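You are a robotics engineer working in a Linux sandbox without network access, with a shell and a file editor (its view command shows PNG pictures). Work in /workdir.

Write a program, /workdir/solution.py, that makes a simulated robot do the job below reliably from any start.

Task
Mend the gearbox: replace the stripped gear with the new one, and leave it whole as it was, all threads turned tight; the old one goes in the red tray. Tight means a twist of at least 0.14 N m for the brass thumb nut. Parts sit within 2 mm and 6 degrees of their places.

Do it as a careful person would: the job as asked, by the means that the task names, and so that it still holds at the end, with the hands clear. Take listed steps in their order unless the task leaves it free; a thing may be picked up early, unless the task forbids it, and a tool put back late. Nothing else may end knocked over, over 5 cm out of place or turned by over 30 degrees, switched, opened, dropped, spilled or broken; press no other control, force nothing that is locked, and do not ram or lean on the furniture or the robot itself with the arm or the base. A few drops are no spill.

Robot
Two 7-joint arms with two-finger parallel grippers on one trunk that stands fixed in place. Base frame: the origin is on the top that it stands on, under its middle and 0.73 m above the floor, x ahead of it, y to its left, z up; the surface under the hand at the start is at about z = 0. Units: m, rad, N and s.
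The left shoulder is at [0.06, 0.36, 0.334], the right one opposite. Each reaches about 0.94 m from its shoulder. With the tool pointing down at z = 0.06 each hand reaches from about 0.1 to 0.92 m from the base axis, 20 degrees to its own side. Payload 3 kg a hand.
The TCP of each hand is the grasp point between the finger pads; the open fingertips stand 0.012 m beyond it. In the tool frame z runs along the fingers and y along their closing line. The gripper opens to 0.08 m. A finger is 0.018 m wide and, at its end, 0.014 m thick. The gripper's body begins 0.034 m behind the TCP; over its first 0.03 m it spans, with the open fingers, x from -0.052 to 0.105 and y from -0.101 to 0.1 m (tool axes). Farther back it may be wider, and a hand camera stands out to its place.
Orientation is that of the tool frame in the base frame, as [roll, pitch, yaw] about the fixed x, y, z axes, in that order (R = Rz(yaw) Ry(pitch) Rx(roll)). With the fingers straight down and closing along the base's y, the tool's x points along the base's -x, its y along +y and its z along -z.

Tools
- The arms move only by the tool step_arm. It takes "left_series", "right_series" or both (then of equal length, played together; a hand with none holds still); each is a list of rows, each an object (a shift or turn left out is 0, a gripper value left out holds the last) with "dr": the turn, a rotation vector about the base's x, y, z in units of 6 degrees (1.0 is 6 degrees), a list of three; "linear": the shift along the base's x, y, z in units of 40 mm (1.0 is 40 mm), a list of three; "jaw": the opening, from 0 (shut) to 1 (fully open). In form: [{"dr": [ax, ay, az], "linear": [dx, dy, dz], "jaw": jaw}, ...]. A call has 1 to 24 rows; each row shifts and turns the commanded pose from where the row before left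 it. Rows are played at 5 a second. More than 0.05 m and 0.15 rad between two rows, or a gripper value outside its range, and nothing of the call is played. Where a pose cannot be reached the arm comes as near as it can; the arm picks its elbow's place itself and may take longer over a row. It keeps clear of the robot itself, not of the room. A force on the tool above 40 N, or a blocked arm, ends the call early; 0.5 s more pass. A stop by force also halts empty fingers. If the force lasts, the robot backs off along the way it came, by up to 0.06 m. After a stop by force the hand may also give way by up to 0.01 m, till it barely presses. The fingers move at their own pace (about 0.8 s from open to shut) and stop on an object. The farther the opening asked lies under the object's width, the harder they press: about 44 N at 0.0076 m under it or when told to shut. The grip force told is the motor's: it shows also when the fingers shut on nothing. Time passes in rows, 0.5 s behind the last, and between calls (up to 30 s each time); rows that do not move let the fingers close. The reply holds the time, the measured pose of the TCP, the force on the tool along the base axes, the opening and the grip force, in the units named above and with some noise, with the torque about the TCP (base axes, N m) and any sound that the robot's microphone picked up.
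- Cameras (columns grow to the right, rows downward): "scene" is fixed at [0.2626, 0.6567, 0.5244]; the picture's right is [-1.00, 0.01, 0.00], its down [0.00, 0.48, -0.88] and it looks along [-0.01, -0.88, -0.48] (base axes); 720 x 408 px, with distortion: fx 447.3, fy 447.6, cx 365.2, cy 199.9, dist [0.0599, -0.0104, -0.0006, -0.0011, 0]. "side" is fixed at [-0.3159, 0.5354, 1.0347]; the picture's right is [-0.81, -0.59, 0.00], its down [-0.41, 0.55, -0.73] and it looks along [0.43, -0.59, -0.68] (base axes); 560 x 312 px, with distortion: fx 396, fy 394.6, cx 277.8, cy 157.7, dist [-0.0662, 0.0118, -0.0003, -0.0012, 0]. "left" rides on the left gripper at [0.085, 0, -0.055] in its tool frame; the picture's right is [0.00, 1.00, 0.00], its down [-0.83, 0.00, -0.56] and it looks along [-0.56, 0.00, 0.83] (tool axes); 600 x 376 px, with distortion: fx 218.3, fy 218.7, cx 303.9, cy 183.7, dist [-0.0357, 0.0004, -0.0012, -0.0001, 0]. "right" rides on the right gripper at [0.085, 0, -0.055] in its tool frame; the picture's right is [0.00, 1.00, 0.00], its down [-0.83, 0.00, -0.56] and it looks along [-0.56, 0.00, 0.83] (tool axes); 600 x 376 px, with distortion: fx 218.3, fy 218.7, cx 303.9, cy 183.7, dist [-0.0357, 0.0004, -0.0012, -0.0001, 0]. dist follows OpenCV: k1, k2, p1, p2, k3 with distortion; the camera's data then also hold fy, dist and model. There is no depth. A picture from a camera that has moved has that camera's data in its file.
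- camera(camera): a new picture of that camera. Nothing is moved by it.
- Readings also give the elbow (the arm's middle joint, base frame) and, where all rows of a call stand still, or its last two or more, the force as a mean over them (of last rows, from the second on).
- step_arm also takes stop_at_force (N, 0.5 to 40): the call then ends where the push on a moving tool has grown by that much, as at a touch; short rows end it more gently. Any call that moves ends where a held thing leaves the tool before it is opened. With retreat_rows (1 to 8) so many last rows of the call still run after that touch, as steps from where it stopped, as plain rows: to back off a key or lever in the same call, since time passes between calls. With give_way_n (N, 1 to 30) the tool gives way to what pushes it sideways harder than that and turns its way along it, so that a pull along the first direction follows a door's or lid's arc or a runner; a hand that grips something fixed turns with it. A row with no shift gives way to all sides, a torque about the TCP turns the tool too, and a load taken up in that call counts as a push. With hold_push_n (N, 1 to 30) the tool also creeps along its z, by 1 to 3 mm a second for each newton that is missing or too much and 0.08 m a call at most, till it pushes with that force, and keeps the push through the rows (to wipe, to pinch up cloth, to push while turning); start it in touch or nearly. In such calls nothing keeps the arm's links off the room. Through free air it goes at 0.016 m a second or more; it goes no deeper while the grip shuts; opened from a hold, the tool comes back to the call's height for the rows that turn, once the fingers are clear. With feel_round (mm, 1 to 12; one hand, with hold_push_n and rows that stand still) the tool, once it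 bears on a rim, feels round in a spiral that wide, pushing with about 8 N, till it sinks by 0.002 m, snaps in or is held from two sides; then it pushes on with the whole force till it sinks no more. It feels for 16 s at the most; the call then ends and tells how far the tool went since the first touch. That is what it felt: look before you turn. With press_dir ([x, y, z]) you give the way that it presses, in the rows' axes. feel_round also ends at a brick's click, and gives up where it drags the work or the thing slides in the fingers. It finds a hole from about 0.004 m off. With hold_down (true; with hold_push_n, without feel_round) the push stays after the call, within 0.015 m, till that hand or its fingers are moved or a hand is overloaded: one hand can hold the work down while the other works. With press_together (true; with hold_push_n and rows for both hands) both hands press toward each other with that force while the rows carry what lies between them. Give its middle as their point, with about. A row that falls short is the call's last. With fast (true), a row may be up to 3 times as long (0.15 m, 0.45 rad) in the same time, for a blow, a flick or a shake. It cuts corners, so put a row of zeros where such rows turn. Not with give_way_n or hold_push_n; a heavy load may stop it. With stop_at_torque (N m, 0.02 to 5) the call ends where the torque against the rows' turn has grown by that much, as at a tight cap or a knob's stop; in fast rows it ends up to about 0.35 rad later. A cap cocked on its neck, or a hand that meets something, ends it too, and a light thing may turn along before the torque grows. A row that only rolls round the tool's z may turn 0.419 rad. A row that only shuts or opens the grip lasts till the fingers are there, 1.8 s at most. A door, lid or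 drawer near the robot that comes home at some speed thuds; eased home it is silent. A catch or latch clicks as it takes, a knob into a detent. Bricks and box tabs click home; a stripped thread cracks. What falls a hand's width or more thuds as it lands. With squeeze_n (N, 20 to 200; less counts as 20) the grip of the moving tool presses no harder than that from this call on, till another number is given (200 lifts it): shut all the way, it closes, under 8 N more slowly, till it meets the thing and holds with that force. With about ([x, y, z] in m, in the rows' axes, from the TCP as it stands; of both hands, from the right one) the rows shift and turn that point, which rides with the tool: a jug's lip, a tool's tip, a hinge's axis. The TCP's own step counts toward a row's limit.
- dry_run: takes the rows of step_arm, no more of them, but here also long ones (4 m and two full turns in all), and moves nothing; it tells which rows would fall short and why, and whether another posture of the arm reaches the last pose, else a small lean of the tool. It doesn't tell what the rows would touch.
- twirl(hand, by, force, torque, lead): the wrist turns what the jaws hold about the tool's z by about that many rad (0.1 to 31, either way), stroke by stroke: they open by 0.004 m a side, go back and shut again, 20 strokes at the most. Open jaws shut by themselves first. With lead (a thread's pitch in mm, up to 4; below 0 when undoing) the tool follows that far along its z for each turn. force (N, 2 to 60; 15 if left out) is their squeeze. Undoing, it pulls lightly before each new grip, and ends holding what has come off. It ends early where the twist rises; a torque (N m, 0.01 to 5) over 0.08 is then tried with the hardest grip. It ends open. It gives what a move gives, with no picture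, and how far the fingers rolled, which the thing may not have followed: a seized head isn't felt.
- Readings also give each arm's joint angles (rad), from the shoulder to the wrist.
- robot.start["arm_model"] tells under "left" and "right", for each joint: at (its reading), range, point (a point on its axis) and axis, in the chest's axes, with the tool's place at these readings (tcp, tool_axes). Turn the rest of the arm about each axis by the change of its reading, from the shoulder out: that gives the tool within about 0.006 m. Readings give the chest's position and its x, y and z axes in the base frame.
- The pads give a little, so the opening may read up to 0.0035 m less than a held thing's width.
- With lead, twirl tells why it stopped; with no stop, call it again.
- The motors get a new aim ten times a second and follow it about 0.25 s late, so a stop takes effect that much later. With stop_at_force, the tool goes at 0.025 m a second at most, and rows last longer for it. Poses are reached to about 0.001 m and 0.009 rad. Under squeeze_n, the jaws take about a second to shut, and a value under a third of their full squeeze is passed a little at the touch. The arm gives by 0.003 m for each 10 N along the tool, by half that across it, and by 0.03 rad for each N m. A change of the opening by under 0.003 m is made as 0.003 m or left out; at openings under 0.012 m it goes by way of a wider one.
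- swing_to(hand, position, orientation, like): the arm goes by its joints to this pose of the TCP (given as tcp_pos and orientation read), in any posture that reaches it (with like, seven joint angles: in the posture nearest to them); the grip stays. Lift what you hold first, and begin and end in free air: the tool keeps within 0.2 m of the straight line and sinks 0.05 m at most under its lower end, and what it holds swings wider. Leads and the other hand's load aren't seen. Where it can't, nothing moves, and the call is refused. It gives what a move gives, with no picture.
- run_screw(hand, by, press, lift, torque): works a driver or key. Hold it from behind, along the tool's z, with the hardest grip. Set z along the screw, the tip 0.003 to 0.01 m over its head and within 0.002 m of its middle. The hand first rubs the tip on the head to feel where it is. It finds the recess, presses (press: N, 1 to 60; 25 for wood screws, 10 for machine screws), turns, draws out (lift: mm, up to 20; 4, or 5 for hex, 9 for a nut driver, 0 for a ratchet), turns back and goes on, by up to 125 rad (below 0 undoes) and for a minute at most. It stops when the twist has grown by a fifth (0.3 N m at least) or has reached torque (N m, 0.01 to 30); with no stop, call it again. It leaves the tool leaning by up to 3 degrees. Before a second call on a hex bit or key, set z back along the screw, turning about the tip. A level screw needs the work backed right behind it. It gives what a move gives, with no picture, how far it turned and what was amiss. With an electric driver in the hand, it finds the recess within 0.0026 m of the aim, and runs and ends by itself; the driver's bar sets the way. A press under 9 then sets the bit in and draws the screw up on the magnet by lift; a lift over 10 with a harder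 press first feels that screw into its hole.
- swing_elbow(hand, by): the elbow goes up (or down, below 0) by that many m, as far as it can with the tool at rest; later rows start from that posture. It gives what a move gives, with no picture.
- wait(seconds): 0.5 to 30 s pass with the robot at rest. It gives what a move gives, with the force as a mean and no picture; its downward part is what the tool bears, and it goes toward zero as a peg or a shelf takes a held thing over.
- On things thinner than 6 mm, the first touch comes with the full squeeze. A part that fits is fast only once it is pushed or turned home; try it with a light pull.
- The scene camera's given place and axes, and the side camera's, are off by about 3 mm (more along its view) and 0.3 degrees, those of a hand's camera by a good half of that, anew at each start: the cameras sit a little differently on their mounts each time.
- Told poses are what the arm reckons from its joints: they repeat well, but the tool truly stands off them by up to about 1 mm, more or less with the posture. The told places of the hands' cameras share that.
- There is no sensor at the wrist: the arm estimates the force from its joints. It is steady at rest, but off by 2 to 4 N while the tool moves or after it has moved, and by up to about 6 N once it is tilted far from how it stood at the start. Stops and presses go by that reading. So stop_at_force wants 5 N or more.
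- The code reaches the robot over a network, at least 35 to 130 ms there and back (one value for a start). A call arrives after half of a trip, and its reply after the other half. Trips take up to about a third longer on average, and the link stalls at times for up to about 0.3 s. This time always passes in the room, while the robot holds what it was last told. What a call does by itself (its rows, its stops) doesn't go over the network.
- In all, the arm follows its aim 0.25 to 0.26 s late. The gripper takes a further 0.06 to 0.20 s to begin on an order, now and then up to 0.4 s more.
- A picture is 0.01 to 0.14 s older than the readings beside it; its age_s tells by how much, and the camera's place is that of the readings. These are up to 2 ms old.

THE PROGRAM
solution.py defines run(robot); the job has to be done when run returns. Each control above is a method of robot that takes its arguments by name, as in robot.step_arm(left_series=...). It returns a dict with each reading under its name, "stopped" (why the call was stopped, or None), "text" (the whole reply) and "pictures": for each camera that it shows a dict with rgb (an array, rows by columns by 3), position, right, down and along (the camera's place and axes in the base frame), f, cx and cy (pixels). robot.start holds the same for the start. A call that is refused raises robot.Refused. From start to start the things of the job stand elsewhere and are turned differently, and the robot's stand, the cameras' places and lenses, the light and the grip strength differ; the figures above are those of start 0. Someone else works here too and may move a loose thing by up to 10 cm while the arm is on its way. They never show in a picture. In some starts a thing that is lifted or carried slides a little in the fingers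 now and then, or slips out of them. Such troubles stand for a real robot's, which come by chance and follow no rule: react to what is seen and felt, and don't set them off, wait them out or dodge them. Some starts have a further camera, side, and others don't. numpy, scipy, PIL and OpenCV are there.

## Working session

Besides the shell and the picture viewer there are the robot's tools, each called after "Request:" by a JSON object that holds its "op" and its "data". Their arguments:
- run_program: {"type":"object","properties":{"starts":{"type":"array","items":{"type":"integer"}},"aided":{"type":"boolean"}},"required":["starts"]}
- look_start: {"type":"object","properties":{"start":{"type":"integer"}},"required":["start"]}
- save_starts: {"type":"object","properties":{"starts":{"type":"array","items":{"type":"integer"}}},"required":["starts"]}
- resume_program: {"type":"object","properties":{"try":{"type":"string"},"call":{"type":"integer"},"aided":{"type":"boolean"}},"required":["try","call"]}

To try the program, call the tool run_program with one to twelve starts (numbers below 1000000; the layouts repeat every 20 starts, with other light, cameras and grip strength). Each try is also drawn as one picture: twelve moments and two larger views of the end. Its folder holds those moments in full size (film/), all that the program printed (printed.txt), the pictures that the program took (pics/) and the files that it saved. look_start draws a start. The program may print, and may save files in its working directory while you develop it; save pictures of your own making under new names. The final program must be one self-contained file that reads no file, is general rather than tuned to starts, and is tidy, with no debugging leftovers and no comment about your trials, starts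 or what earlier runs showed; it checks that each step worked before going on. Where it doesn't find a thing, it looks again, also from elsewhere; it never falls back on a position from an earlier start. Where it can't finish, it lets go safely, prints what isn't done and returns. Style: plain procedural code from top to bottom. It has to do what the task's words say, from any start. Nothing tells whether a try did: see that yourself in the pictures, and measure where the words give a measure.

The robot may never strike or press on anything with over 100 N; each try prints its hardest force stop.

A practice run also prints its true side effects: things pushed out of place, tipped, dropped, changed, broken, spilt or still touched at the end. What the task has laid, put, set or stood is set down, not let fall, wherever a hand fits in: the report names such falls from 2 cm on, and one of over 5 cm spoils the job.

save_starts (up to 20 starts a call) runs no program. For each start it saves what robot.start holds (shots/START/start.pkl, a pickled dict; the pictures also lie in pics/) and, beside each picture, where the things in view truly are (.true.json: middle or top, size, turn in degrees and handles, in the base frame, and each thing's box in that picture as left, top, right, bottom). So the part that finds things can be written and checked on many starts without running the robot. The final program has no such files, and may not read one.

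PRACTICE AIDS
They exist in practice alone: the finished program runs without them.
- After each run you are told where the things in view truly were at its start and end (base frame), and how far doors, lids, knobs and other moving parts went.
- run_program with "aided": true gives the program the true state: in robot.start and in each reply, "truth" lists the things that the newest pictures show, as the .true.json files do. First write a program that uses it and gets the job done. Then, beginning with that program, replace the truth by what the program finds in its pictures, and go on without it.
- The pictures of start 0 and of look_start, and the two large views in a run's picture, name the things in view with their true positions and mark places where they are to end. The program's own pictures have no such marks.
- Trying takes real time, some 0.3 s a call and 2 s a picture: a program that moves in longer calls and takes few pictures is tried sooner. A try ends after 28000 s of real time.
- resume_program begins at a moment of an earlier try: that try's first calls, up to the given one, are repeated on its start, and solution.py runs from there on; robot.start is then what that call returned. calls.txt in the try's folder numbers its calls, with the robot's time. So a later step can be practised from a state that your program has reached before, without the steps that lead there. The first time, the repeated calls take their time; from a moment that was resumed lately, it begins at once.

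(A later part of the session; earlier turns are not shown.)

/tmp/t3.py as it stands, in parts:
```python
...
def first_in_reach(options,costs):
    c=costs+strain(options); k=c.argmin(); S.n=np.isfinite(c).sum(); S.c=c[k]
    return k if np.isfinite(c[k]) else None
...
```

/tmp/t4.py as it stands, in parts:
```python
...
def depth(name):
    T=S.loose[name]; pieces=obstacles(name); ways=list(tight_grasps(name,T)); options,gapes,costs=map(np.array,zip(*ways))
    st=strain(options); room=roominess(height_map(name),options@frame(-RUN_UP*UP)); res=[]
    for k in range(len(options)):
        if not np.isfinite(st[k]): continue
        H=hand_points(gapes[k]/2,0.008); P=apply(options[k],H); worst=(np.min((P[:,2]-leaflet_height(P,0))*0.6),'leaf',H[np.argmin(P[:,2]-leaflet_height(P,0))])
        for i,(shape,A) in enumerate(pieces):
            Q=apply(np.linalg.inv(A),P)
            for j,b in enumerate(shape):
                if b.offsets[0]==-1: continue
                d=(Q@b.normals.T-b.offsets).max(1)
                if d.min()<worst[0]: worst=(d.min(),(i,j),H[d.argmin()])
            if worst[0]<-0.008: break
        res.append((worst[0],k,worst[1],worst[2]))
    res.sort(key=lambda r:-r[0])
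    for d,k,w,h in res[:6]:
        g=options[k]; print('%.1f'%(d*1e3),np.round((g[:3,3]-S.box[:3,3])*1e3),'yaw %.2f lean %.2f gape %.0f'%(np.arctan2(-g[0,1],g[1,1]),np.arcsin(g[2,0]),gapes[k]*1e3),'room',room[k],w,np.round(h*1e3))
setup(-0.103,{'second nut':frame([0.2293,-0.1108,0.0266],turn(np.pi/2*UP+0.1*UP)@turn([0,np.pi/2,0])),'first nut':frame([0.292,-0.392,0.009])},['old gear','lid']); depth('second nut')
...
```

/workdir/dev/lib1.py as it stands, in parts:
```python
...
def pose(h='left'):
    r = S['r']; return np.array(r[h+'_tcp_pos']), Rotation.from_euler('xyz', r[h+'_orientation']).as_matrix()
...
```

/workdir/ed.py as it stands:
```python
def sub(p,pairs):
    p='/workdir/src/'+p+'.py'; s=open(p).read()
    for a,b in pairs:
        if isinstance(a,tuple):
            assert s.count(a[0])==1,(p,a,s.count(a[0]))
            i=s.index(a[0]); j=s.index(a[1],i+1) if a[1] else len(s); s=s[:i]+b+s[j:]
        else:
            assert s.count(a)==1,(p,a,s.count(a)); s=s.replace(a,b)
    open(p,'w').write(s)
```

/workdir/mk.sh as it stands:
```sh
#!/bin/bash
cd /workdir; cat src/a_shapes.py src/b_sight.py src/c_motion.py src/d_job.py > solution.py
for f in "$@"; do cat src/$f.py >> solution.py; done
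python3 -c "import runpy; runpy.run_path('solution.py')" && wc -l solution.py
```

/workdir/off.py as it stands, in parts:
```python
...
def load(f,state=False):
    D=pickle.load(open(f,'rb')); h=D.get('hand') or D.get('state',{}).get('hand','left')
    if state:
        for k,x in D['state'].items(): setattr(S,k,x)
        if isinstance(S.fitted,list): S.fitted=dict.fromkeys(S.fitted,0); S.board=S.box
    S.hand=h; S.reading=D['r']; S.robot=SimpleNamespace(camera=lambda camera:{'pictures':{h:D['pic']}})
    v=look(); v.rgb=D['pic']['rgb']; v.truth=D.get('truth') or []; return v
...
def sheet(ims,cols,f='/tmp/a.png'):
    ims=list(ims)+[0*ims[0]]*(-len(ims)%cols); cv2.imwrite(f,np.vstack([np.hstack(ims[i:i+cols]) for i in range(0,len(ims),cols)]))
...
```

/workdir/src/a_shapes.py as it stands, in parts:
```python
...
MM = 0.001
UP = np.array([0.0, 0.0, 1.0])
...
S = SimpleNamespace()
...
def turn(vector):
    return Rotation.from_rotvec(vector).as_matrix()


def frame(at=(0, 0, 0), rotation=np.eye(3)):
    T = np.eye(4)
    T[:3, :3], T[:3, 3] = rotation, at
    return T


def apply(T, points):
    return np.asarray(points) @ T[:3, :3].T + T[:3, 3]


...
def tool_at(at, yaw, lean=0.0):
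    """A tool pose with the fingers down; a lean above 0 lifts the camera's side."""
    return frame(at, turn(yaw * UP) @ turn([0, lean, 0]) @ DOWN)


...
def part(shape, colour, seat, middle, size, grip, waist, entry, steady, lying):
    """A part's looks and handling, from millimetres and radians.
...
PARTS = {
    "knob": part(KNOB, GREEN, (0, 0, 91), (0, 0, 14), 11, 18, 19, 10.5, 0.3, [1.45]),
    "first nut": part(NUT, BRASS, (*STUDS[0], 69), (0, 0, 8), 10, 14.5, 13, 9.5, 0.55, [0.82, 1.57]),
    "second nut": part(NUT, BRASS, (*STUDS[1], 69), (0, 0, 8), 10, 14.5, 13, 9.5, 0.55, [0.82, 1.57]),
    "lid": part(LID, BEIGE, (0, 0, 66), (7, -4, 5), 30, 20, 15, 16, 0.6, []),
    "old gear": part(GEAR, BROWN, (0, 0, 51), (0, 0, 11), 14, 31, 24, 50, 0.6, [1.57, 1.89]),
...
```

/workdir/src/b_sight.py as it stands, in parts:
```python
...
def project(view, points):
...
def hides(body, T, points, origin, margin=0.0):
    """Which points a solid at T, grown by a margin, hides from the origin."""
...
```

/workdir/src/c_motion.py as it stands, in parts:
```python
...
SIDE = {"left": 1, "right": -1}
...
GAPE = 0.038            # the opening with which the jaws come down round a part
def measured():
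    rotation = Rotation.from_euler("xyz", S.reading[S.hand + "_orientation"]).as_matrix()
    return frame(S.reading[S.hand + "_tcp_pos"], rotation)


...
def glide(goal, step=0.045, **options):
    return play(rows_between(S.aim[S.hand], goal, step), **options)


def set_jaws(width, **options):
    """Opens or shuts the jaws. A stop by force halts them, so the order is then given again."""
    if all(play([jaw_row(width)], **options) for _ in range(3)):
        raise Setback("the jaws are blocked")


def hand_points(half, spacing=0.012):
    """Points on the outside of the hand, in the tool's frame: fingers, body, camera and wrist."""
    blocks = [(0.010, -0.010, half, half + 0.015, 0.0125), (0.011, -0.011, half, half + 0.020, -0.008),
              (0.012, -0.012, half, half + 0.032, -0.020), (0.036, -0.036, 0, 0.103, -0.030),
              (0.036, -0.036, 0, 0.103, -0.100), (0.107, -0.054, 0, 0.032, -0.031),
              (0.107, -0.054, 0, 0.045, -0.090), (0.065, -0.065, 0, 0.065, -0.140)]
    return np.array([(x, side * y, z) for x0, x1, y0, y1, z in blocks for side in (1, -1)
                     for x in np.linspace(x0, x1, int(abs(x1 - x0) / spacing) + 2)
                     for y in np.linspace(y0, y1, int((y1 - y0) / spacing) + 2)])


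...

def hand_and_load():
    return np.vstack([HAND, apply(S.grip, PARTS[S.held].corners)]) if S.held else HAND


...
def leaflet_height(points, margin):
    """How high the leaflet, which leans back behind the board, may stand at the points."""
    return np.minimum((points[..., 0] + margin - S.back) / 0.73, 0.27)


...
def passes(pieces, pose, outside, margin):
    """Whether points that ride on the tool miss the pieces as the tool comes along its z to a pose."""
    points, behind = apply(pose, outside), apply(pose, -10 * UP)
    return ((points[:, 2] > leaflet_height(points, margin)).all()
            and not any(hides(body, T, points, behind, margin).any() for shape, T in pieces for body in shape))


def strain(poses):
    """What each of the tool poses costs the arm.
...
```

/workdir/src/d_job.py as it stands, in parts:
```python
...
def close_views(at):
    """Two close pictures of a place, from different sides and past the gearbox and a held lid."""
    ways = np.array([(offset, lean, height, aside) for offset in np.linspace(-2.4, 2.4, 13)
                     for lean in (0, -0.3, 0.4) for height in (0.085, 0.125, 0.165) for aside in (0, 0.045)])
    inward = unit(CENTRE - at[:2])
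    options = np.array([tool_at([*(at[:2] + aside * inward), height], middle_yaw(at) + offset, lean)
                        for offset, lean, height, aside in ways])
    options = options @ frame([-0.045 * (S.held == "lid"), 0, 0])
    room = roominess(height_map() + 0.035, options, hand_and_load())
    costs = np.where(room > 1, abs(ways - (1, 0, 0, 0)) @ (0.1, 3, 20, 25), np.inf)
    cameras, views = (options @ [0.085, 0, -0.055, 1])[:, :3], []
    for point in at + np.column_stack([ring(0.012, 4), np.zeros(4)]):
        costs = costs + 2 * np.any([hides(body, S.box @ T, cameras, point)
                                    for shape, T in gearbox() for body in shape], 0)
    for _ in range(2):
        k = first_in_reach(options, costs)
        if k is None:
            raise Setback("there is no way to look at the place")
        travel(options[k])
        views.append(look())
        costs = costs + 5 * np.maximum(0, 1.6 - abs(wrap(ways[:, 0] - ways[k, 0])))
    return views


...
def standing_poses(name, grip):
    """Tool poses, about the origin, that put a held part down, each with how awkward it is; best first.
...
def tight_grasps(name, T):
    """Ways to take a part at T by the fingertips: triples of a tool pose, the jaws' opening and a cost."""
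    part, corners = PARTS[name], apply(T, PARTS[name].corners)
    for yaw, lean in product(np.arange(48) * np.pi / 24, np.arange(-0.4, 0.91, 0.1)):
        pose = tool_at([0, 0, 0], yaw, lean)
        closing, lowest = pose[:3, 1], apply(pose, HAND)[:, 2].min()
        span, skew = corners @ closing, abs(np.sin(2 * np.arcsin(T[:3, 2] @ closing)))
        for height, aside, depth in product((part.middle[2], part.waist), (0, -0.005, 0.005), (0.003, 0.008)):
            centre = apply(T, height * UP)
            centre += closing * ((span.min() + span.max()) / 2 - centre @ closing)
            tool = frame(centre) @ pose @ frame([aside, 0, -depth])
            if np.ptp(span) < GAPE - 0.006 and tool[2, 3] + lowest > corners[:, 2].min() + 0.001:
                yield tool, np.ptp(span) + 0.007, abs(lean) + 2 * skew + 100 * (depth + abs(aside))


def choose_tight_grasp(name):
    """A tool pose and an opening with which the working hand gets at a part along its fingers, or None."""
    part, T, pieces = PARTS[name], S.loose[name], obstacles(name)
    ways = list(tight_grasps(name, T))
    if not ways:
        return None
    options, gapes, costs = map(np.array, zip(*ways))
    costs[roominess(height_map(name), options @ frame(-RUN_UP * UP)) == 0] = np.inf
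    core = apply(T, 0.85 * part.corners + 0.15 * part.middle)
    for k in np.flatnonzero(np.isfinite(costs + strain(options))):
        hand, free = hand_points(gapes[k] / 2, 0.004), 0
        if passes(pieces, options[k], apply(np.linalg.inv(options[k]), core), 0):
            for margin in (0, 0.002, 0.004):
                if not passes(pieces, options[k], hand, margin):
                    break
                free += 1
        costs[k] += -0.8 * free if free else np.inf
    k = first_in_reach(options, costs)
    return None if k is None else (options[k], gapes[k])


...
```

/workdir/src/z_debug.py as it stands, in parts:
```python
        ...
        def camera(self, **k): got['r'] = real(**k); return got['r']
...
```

View /tmp/a.png

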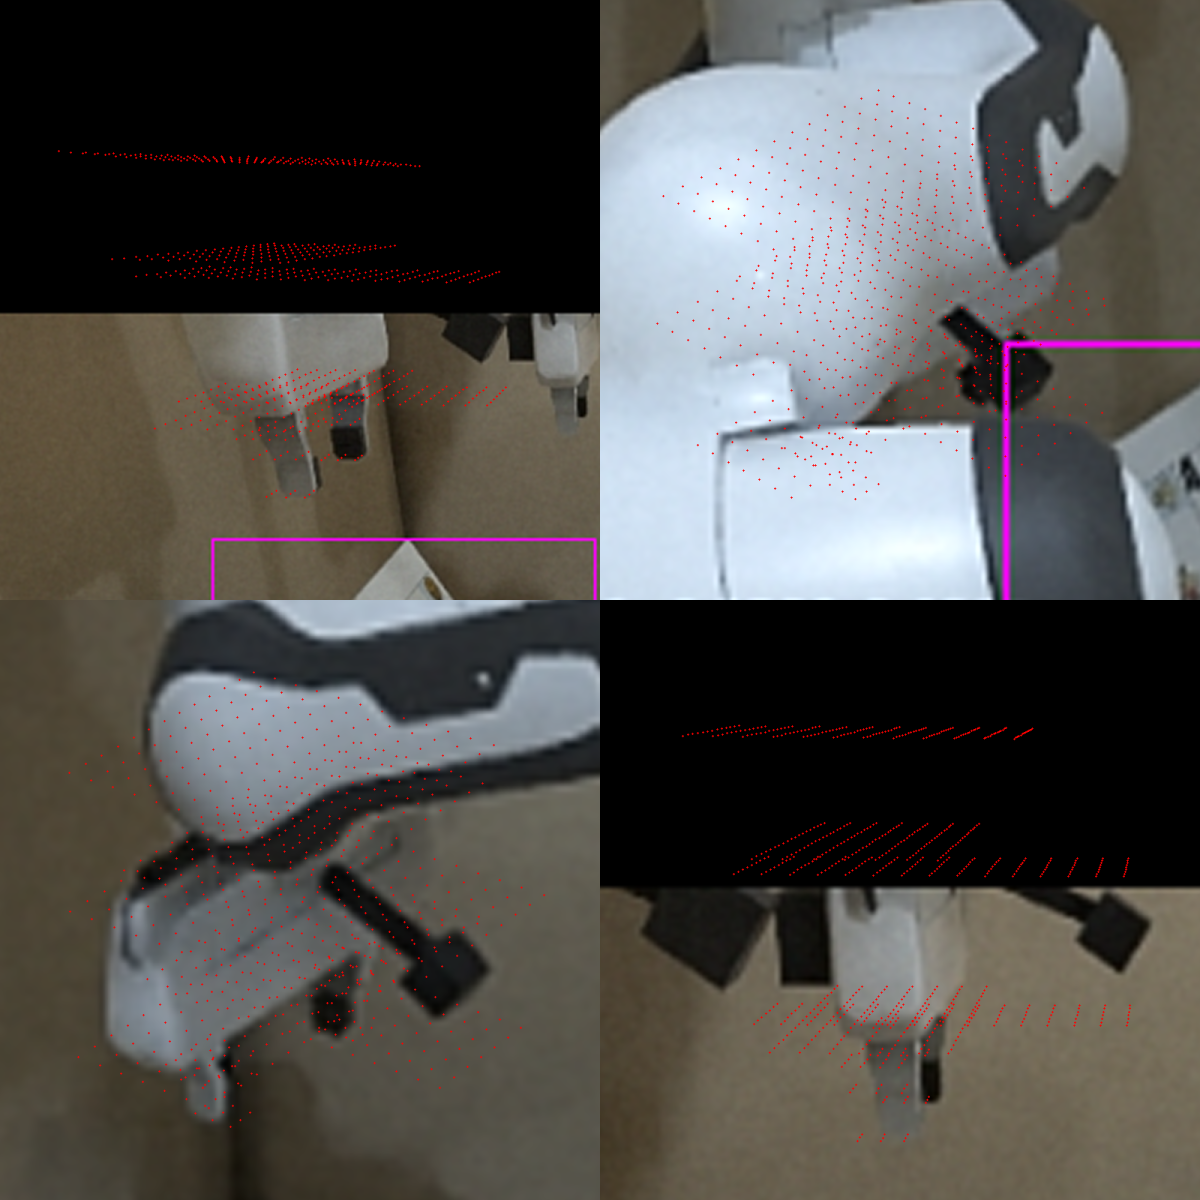

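```bash
cd /workdir; cat > /tmp/e3.py <<'E'
exec(open('/workdir/ed.py').read())
sub('c_motion',[
(('def hand_points(half','    return np.array([(x, side'),'''def hand_points(half, spacing=0.012, spare=0.004):
    """Points on the outside of the hand, in the tool's frame: fingers, body, camera and wrist."""
    body = spare - 0.034
    blocks = [(0.010, -0.010, half, half + 0.015, 0.0125), (0.011, -0.011, half, half + 0.020, -0.008),
              (0.012, -0.012, half, half + 0.032, -0.020), (0.036, -0.036, 0, 0.103, body),
              (0.036, -0.036, 0, 0.103, -0.100), (0.107, -0.054, 0, 0.032, body - 0.001),
              (0.107, -0.054, 0, 0.045, -0.090), (0.065, -0.065, 0, 0.065, -0.140)]
''')])
sub('d_job',[
(('    core = apply(T, 0.85','    k = first_in_reach(options, costs)\n    return None if'),'''    core = apply(T, 0.85 * part.corners + 0.15 * part.middle)
    hands = {gape: hand_points(gape / 2, 0.004, 0.0005) for gape in set(gapes)}
    for k in np.flatnonzero(np.isfinite(costs + strain(options))):
        free = 0
        while free < 3 and passes(pieces, options[k], hands[gapes[k]], 0.002 * free):
            free += 1
        comes_out = free and passes(pieces, options[k], apply(np.linalg.inv(options[k]), core), 0)
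        costs[k] += -free if comes_out else np.inf
'''),
])
E
python3 /tmp/e3.py; ./mk.sh; python3 /tmp/t3.py
```

```text
1785 solution.py
left None 6.4s
right None 3.0s
left [ 318. -142.   30.] yaw 2.36 lean 0.10 gape 28 n 39 cost -1.10 10.5s
right [ 318. -142.   30.] yaw 2.36 lean 0.10 gape 28 n 38 cost -1.10 8.1s
left None 4.3s
right None 3.6s
left None 5.0s
right None 4.3s
```

```bash
cd /workdir; sed -i 's/hand_points(gapes\[k\]\/2,0.008)/hand_points(gapes[k]\/2,0.004,0.0005)/' /tmp/t4.py; cat >> /tmp/t4.py <<'E'
E
python3 - <<'E'
s=open('/tmp/t4.py').read()
s=s.replace("'room',room[k],w,np.round(h*1e3))","'room',room[k],w,np.round(h*1e3),[(i,j) for i,(sh,A) in enumerate(pieces) for j,b in enumerate(sh) if hides(b,A,apply(g,hand_points(gapes[k]/2,0.004,0.0005)),apply(g,-10*UP)).any()],passes(pieces,g,apply(np.linalg.inv(g),apply(T,0.85*PARTS[name].corners+0.15*PARTS[name].middle)),0))")
open('/tmp/t4.py','w').write(s)
E
python3 /tmp/t4.py
```

```text
-1.2 [-25.  -1.  36.] yaw 3.14 lean 0.60 gape 23 room 3 (1, 3) [  2.  40. -34.] [(1, 1), (1, 3), (1, 4), (1, 6), (1, 10), (3, 2)] True
-1.3 [-26.  -1.  36.] yaw 3.14 lean 0.70 gape 23 room 3 (3, 2) [  9.  36. -34.] [(1, 1), (1, 3), (1, 6), (3, 2)] True
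-1.4 [-29.  -1.  33.] yaw 3.14 lean 0.60 gape 23 room 3 (1, 4) [ 60.   0. -34.] [(1, 3), (1, 4), (1, 6), (3, 2)] True
-1.6 [-25.  -1.  36.] yaw 3.14 lean 0.60 gape 23 room 3 (1, 10) [ 36. -79. -34.] [(1, 1), (1, 3), (1, 4), (1, 6), (1, 10), (3, 2)] True
-1.6 [-28.   0.  36.] yaw 3.01 lean 0.80 gape 25 room 3 (1, 10) [  36. -103.  -34.] [(1, 1), (1, 3), (1, 10)] True
-1.7 [-26.  -1.  36.] yaw 3.14 lean 0.70 gape 23 room 3 (1, 6) [ 17.  40. -34.] [(1, 1), (1, 3), (1, 6), (3, 2)] True
-1.1 [56. 21. 35.] yaw -0.13 lean 0.60 gape 28 room 1 (1, 5) [ 21.  -8. -34.] [(1, 2), (1, 5), (3, 1)] True
-1.3 [60. 21. 33.] yaw -0.13 lean 0.50 gape 28 room 3 (1, 5) [ 21.  -8. -34.] [(1, 2), (1, 5), (1, 10), (1, 13)] False
-2.0 [56. 20. 35.] yaw -0.52 lean 0.60 gape 28 room 1 (1, 1) [ 12. -46. -20.] [(1, 1), (1, 2), (1, 5), (1, 13), (3, 1)] False
-2.1 [52. 22. 33.] yaw -0.13 lean 0.60 gape 28 room 2 (1, 10) [ 36.  44. -34.] [(1, 2), (1, 5), (1, 10), (1, 13), (3, 1)] True
-2.3 [57. 22. 35.] yaw -0.00 lean 0.60 gape 28 room 2 (1, 10) [ 36.  48. -34.] [(1, 2), (1, 5), (1, 10)] True
-2.5 [56. 21. 36.] yaw -0.13 lean 0.50 gape 28 room 3 (1, 10) [ 36.  44. -34.] [(1, 2), (1, 5), (1, 10), (1, 13), (3, 1)] False
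1.5 [58. 21. 34.] yaw -0.13 lean 0.80 gape 28 room 0 (1, 2) [ 12. -14. -20.] [] True
0.6 [58. 21. 34.] yaw -0.26 lean 0.80 gape 28 room 0 (1, 5) [ 28.  -8. -34.] [] True
0.5 [58. 22. 34.] yaw -0.00 lean 0.80 gape 28 room 0 (1, 8) [10. 29. 12.] [] True
0.5 [57. 22. 35.] yaw -0.00 lean 0.70 gape 28 room 3 (1, 2) [ 12. -14. -20.] [(1, 2)] True
0.1 [57. 21. 35.] yaw -0.13 lean 0.70 gape 28 room 3 (1, 5) [ 25.  -8. -34.] [(1, 2)] True
0.0 [57. 19. 34.] yaw -0.52 lean 0.80 gape 28 room 0 (1, 5) [ 28.  -8. -34.] [] True
```

```bash
cd /workdir; cat > src/u_hand.py <<'E'

def run(robot):
    S.robot, S.reading = robot, robot.start
    S.aim, S.mount, S.whites, S.calibrated = {}, {}, {}, set()
    S.box = S.tray = S.held = S.grip = None
    S.snapped = S.cramped = False
    for S.hand in SIDE:
        S.aim[S.hand] = measured()
    S.hand = "left"
    import pickle
    out = []
    set_jaws(0.028)
    for yaw in (0, np.pi / 2, -np.pi / 2):
        goal = tool_at([0.38, 0.30, 0.27], yaw)
        goal[:3, :3] = turn([0.5, 0, 0]) @ goal[:3, :3]
        glide(goal)
        r = robot.camera(camera="scene")
        out.append((r["pictures"]["scene"], measured()))
    pickle.dump(out, open("hand.pkl", "wb"))
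E
./mk.sh u_hand
```

```text
1804 solution.py
```

Request:
{"op": "run_program", "data": {"starts": [0]}}

```text
start 0: the program ran to its end; ended at 15 s after 8 calls; force stops 0; side effects: none; picture: runs/067_start0/film.png
truly, at the start (base frame, m): gear middle [0.239, -0.315, 0.025], turned 171.0 degrees; gearbox lid middle [0.263, -0.114, 0.076], turned -90.0 degrees; brass thumb nut middle [0.309, -0.091, 0.076], turned -90.0 degrees; brass thumb nut middle [0.217, -0.143, 0.076], turned -90.0 degrees; swing knob middle [0.253, -0.103, 0.104], turned -90.0 degrees; scrap top [0.263, 0.152, 0.013], turned -90.0 degrees; gearbox leaflet middle [0.476, -0.083, 0.133], turned -90.0 degrees; yellow t-shirt middle [0.479, -0.503, 0.035], its own corners (two of the hem, then the upper outer ends) [[0.56, -0.507, 0.002], [0.484, -0.526, 0.001], [0.463, -0.405, 0.001], [0.54, -0.576, 0.003]], the middle of its top edge [0.388, -0.45, 0.002], 17% lying open; motor on its stand middle [0.26, -0.049, 0.061], turned -90.0 degrees
truly, at the end (base frame, m): gear middle [0.239, -0.315, 0.025], turned 171.0 degrees; gearbox lid middle [0.263, -0.114, 0.076], turned -90.0 degrees; brass thumb nut middle [0.309, -0.091, 0.076], turned -90.0 degrees; brass thumb nut middle [0.217, -0.143, 0.076], turned -90.0 degrees; swing knob middle [0.253, -0.103, 0.104], turned -90.0 degrees; scrap top [0.263, 0.152, 0.013], turned -90.0 degrees; blue shorts middle [0.502, 0.283, 0.033], its own corners (two of the hem, then the upper outer ends) [[0.554, 0.274, 0.001], [0.549, 0.391, 0.001], [0.441, 0.406, 0.003], [0.414, 0.256, 0.003]], the middle of its top edge [0.485, 0.361, 0.001], 18% lying open; red tray middle [0.263, 0.152, 0.02], turned -90.0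 degrees; yellow t-shirt middle [0.479, -0.503, 0.035], its own corners (two of the hem, then the upper outer ends) [[0.56, -0.507, 0.002], [0.484, -0.526, 0.001], [0.463, -0.405, 0.001], [0.54, -0.576, 0.003]], the middle of its top edge [0.388, -0.45, 0.002], 17% lying open; motor on its stand middle [0.26, -0.049, 0.061], turned -90.0 degrees; gearbox leaflet middle [0.476, -0.083, 0.133], turned -90.0 degrees
```

```bash
cd /workdir; ./mk.sh; cat > /tmp/g3.py <<'E'
exec(open('/workdir/off.py').read())
ims=[]
for J,tool in pickle.load(open('runs/067_start0/hand.pkl','rb')):
    im=(255*(J['rgb'][...,::-1]/255.)**0.7).astype(np.uint8)
    v=SimpleNamespace(camera=frame(J['position'],np.column_stack([J['right'],J['down'],J['along']])),hand='left',dist=J['dist'],focal=np.array([J['f'],J['fy']]),centre=np.array([J['cx'],J['cy']]))
    c=project(v,apply(tool,[0.01,0,-0.07])); half=135; sc=800/(2*half)
    M=np.array([[sc,0,-(c[0]-half)*sc],[0,sc,-(c[1]-half)*sc]]); a=cv2.warpAffine(im,M,(800,800),flags=cv2.INTER_CUBIC)
    side=abs(tool[0,0])>0.7
    pt=lambda u,z:tuple(np.round(M@[*project(v,apply(tool,np.array([u,0,z] if side else [0,u,z])*MM)),1]).astype(int))
    for u in range(-120,121,20):
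        for z in range(-160,21,20): cv2.circle(a,pt(u,z),2,(0,0,255) if u and z else (0,255,0),-1)
    ims.append(a)
sheet(ims[:2],2)
E
python3 /tmp/g3.py
```

```text
1785 solution.py
```

View /tmp/a.png

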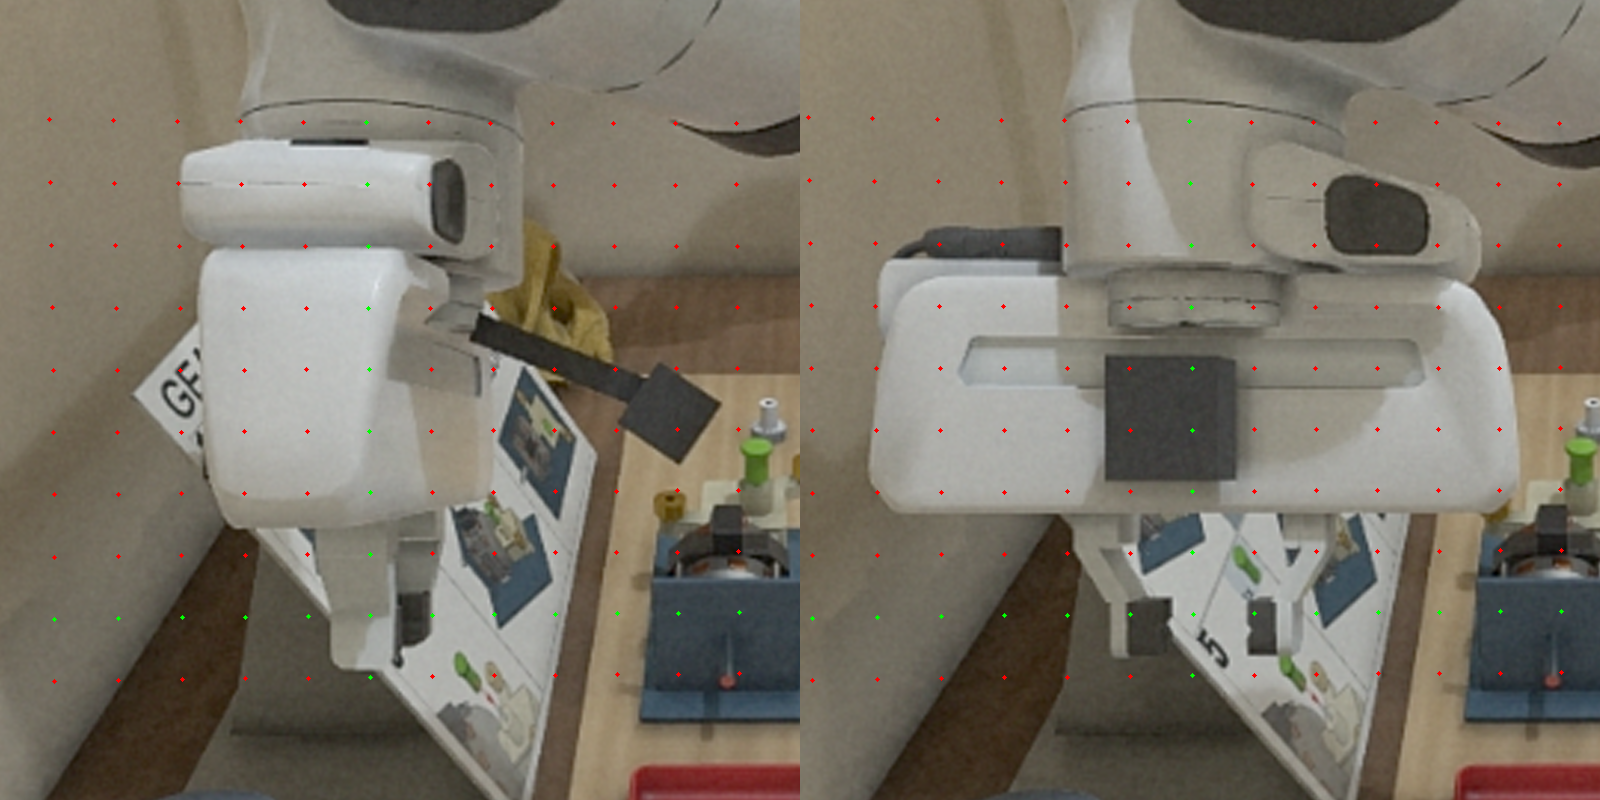

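```bash
cd /workdir; sed -i 's/sheet(ims\[:2\],2)/a=cv2.imread("start0\/pics\/000_scene.png")[0:60,270:350]; sheet([ims[2],cv2.resize(np.pad(a,((0,20),(0,0),(0,0))),(800,800),interpolation=cv2.INTER_CUBIC)],2)/' /tmp/g3.py; python3 /tmp/g3.py
```

```text
(no output)
```

View /tmp/a.png

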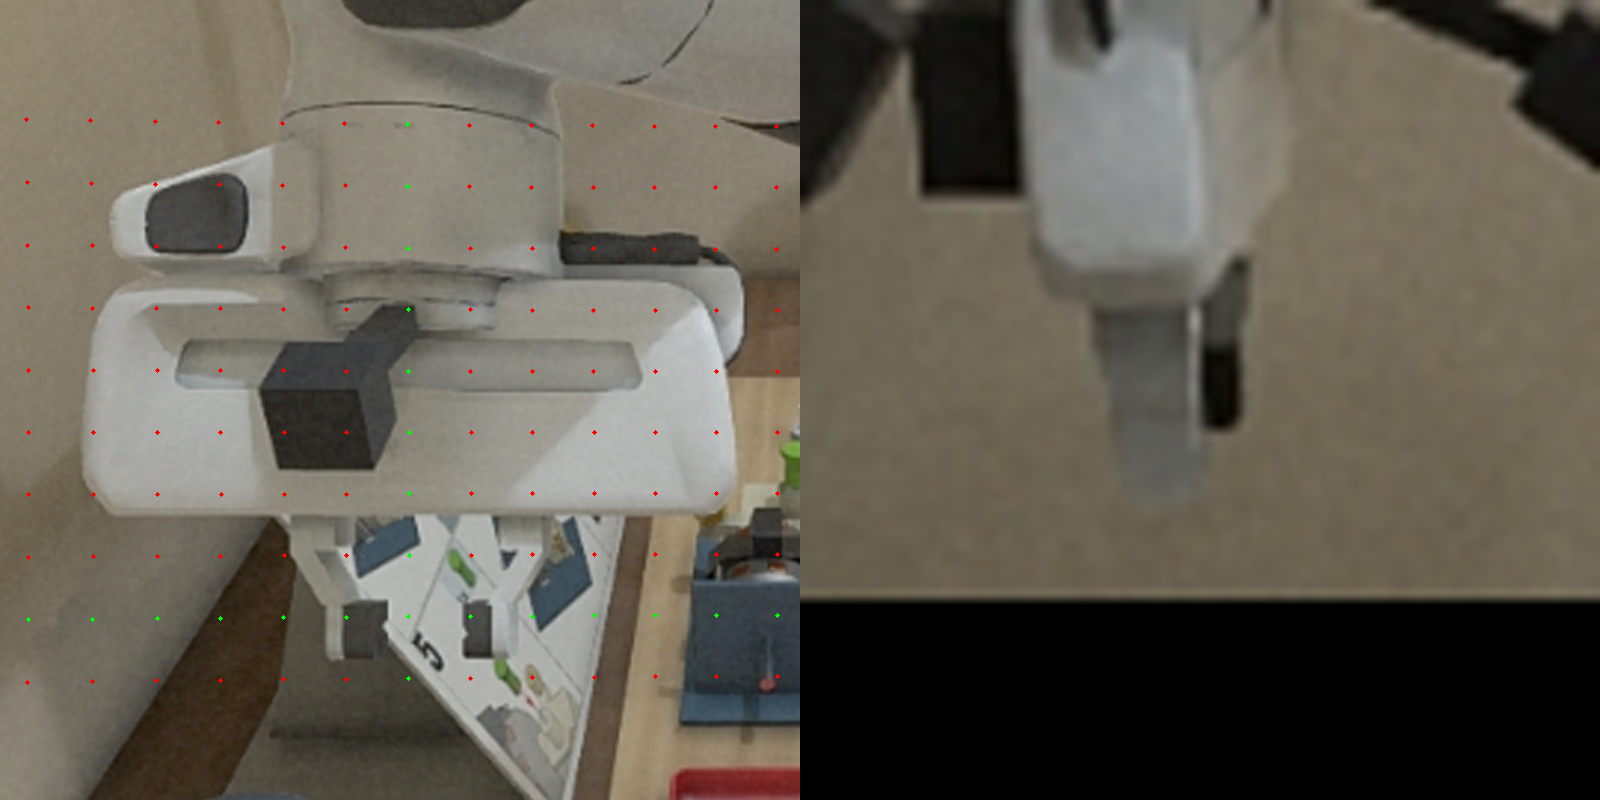

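```bash
cd /workdir; cat > /tmp/e4.py <<'E'
exec(open('/workdir/ed.py').read())
sub('c_motion',[
(('def hand_points(half','def hand_and_load'),'''def hand_points(gape, palm, spacing):
    """Points on the outside of the hand, in the tool's frame. They lie in cross sections: x, x, y, y, z."""
    sections = [(x, -x, gape / MM / 2, gape / MM / 2 + y, z)
                for x, y, z in ((10, 15, 12.5), (11, 20, -8), (12, 32, -20))] + palm
    return MM * np.array([(x, side * y, z) for x0, x1, y0, y1, z in sections for side in (1, -1)
                          for x in np.linspace(x0, x1, int((x0 - x1) / spacing) + 2)
                          for y in np.linspace(y0, y1, int((y1 - y0) / spacing) + 2)])


# The hand's body, camera and wrist: with room to spare, and as closely as may be for tight places.
PALM = [(36, -36, 0, 103, -30), (36, -36, 0, 103, -100), (107, -54, 0, 32, -31), (107, -54, 0, 45, -90),
        (65, -65, 0, 65, -140)]
SNUG_PALM = [(21, -21, 0, 102, -33.5), (27, -27, 0, 103, -45), (34, -34, 0, 104, -65),
             (107, -54, 0, 22, -43), (50, -50, 0, 50, -105)]
HAND = hand_points(GAPE, PALM, 12)


''')])
sub('d_job',[
('np.arange(-0.4, 0.91, 0.1)):','np.arange(-0.5, 1.01, 0.1)):'),
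('''        closing, lowest = pose[:3, 1], apply(pose, HAND)[:, 2].min()
''','''        closing = pose[:3, 1]
'''),
('''            tool = frame(centre) @ pose @ frame([aside, 0, -depth])
            if np.ptp(span) < GAPE - 0.006 and tool[2, 3] + lowest > corners[:, 2].min() + 0.001:
                yield tool, np.ptp(span) + 0.007, abs(lean) + 2 * skew + 100 * (depth + abs(aside))
''','''            tool = frame(centre) @ pose @ frame([aside, 0, -depth])
            if np.ptp(span) < GAPE - 0.006:
                yield tool, np.ptp(span) + 0.007, abs(lean) + 2 * skew + 100 * (depth + abs(aside))
'''),
('hand_points(gape / 2, 0.004, 0.0005)','hand_points(gape, SNUG_PALM, 4)'),
('''        comes_out = free and passes(pieces, options[k], apply(np.linalg.inv(options[k]), core), 0)
        costs[k] += -free if comes_out else np.inf
''','''        grip = np.linalg.inv(options[k]) @ T
        comes_out = free and passes(pieces, options[k], apply(grip, core), 0) and standing_poses(name, grip)
        costs[k] += -free if comes_out else np.inf
'''),
('core = apply(T, 0.85 * part.corners + 0.15 * part.middle)','core = 0.85 * part.corners + 0.15 * part.middle'),
])
sub('c_motion',[('(points[:, 2] > leaflet_height(points, margin)).all()','(points[:, 2] > np.maximum(margin, leaflet_height(points, margin))).all()')])
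E
python3 -c "
exec(open('/workdir/off.py').read()); np.save('/tmp/HAND.npy',HAND)"; python3 /tmp/e4.py; ./mk.sh; python3 -c "
exec(open('/workdir/off.py').read()); H=np.load('/tmp/HAND.npy'); print(H.shape,HAND.shape,H.min(0),HAND.min(0),H.max(0),HAND.max(0))"; python3 /tmp/t3.py
```

```text
1788 solution.py
(786, 3) (826, 3) [-0.07 -0.1  -0.14] [-0.07 -0.1  -0.14] [0.11 0.1  0.01] [0.11 0.1  0.01]
left [ 222. -104.   32.] yaw 3.14 lean 0.90 gape 23 n 12 cost 1.10 10.2s
right None 4.6s
left [ 319. -143.   30.] yaw 2.23 lean -0.00 gape 28 n 204 cost -2.20 25.0s
right [ 319. -143.   30.] yaw 2.23 lean -0.00 gape 28 n 177 cost -2.20 19.3s
left [314.  69.  32.] yaw -0.00 lean 0.60 gape 28 n 1 cost 1.72 5.9s
right [314.  69.  32.] yaw -0.00 lean 0.60 gape 28 n 1 cost 1.56 6.3s
left [314.  69.  32.] yaw -0.00 lean 0.60 gape 28 n 2 cost 1.72 8.6s
right [314.  68.  32.] yaw -0.13 lean 0.60 gape 28 n 2 cost 1.44 8.1s
```

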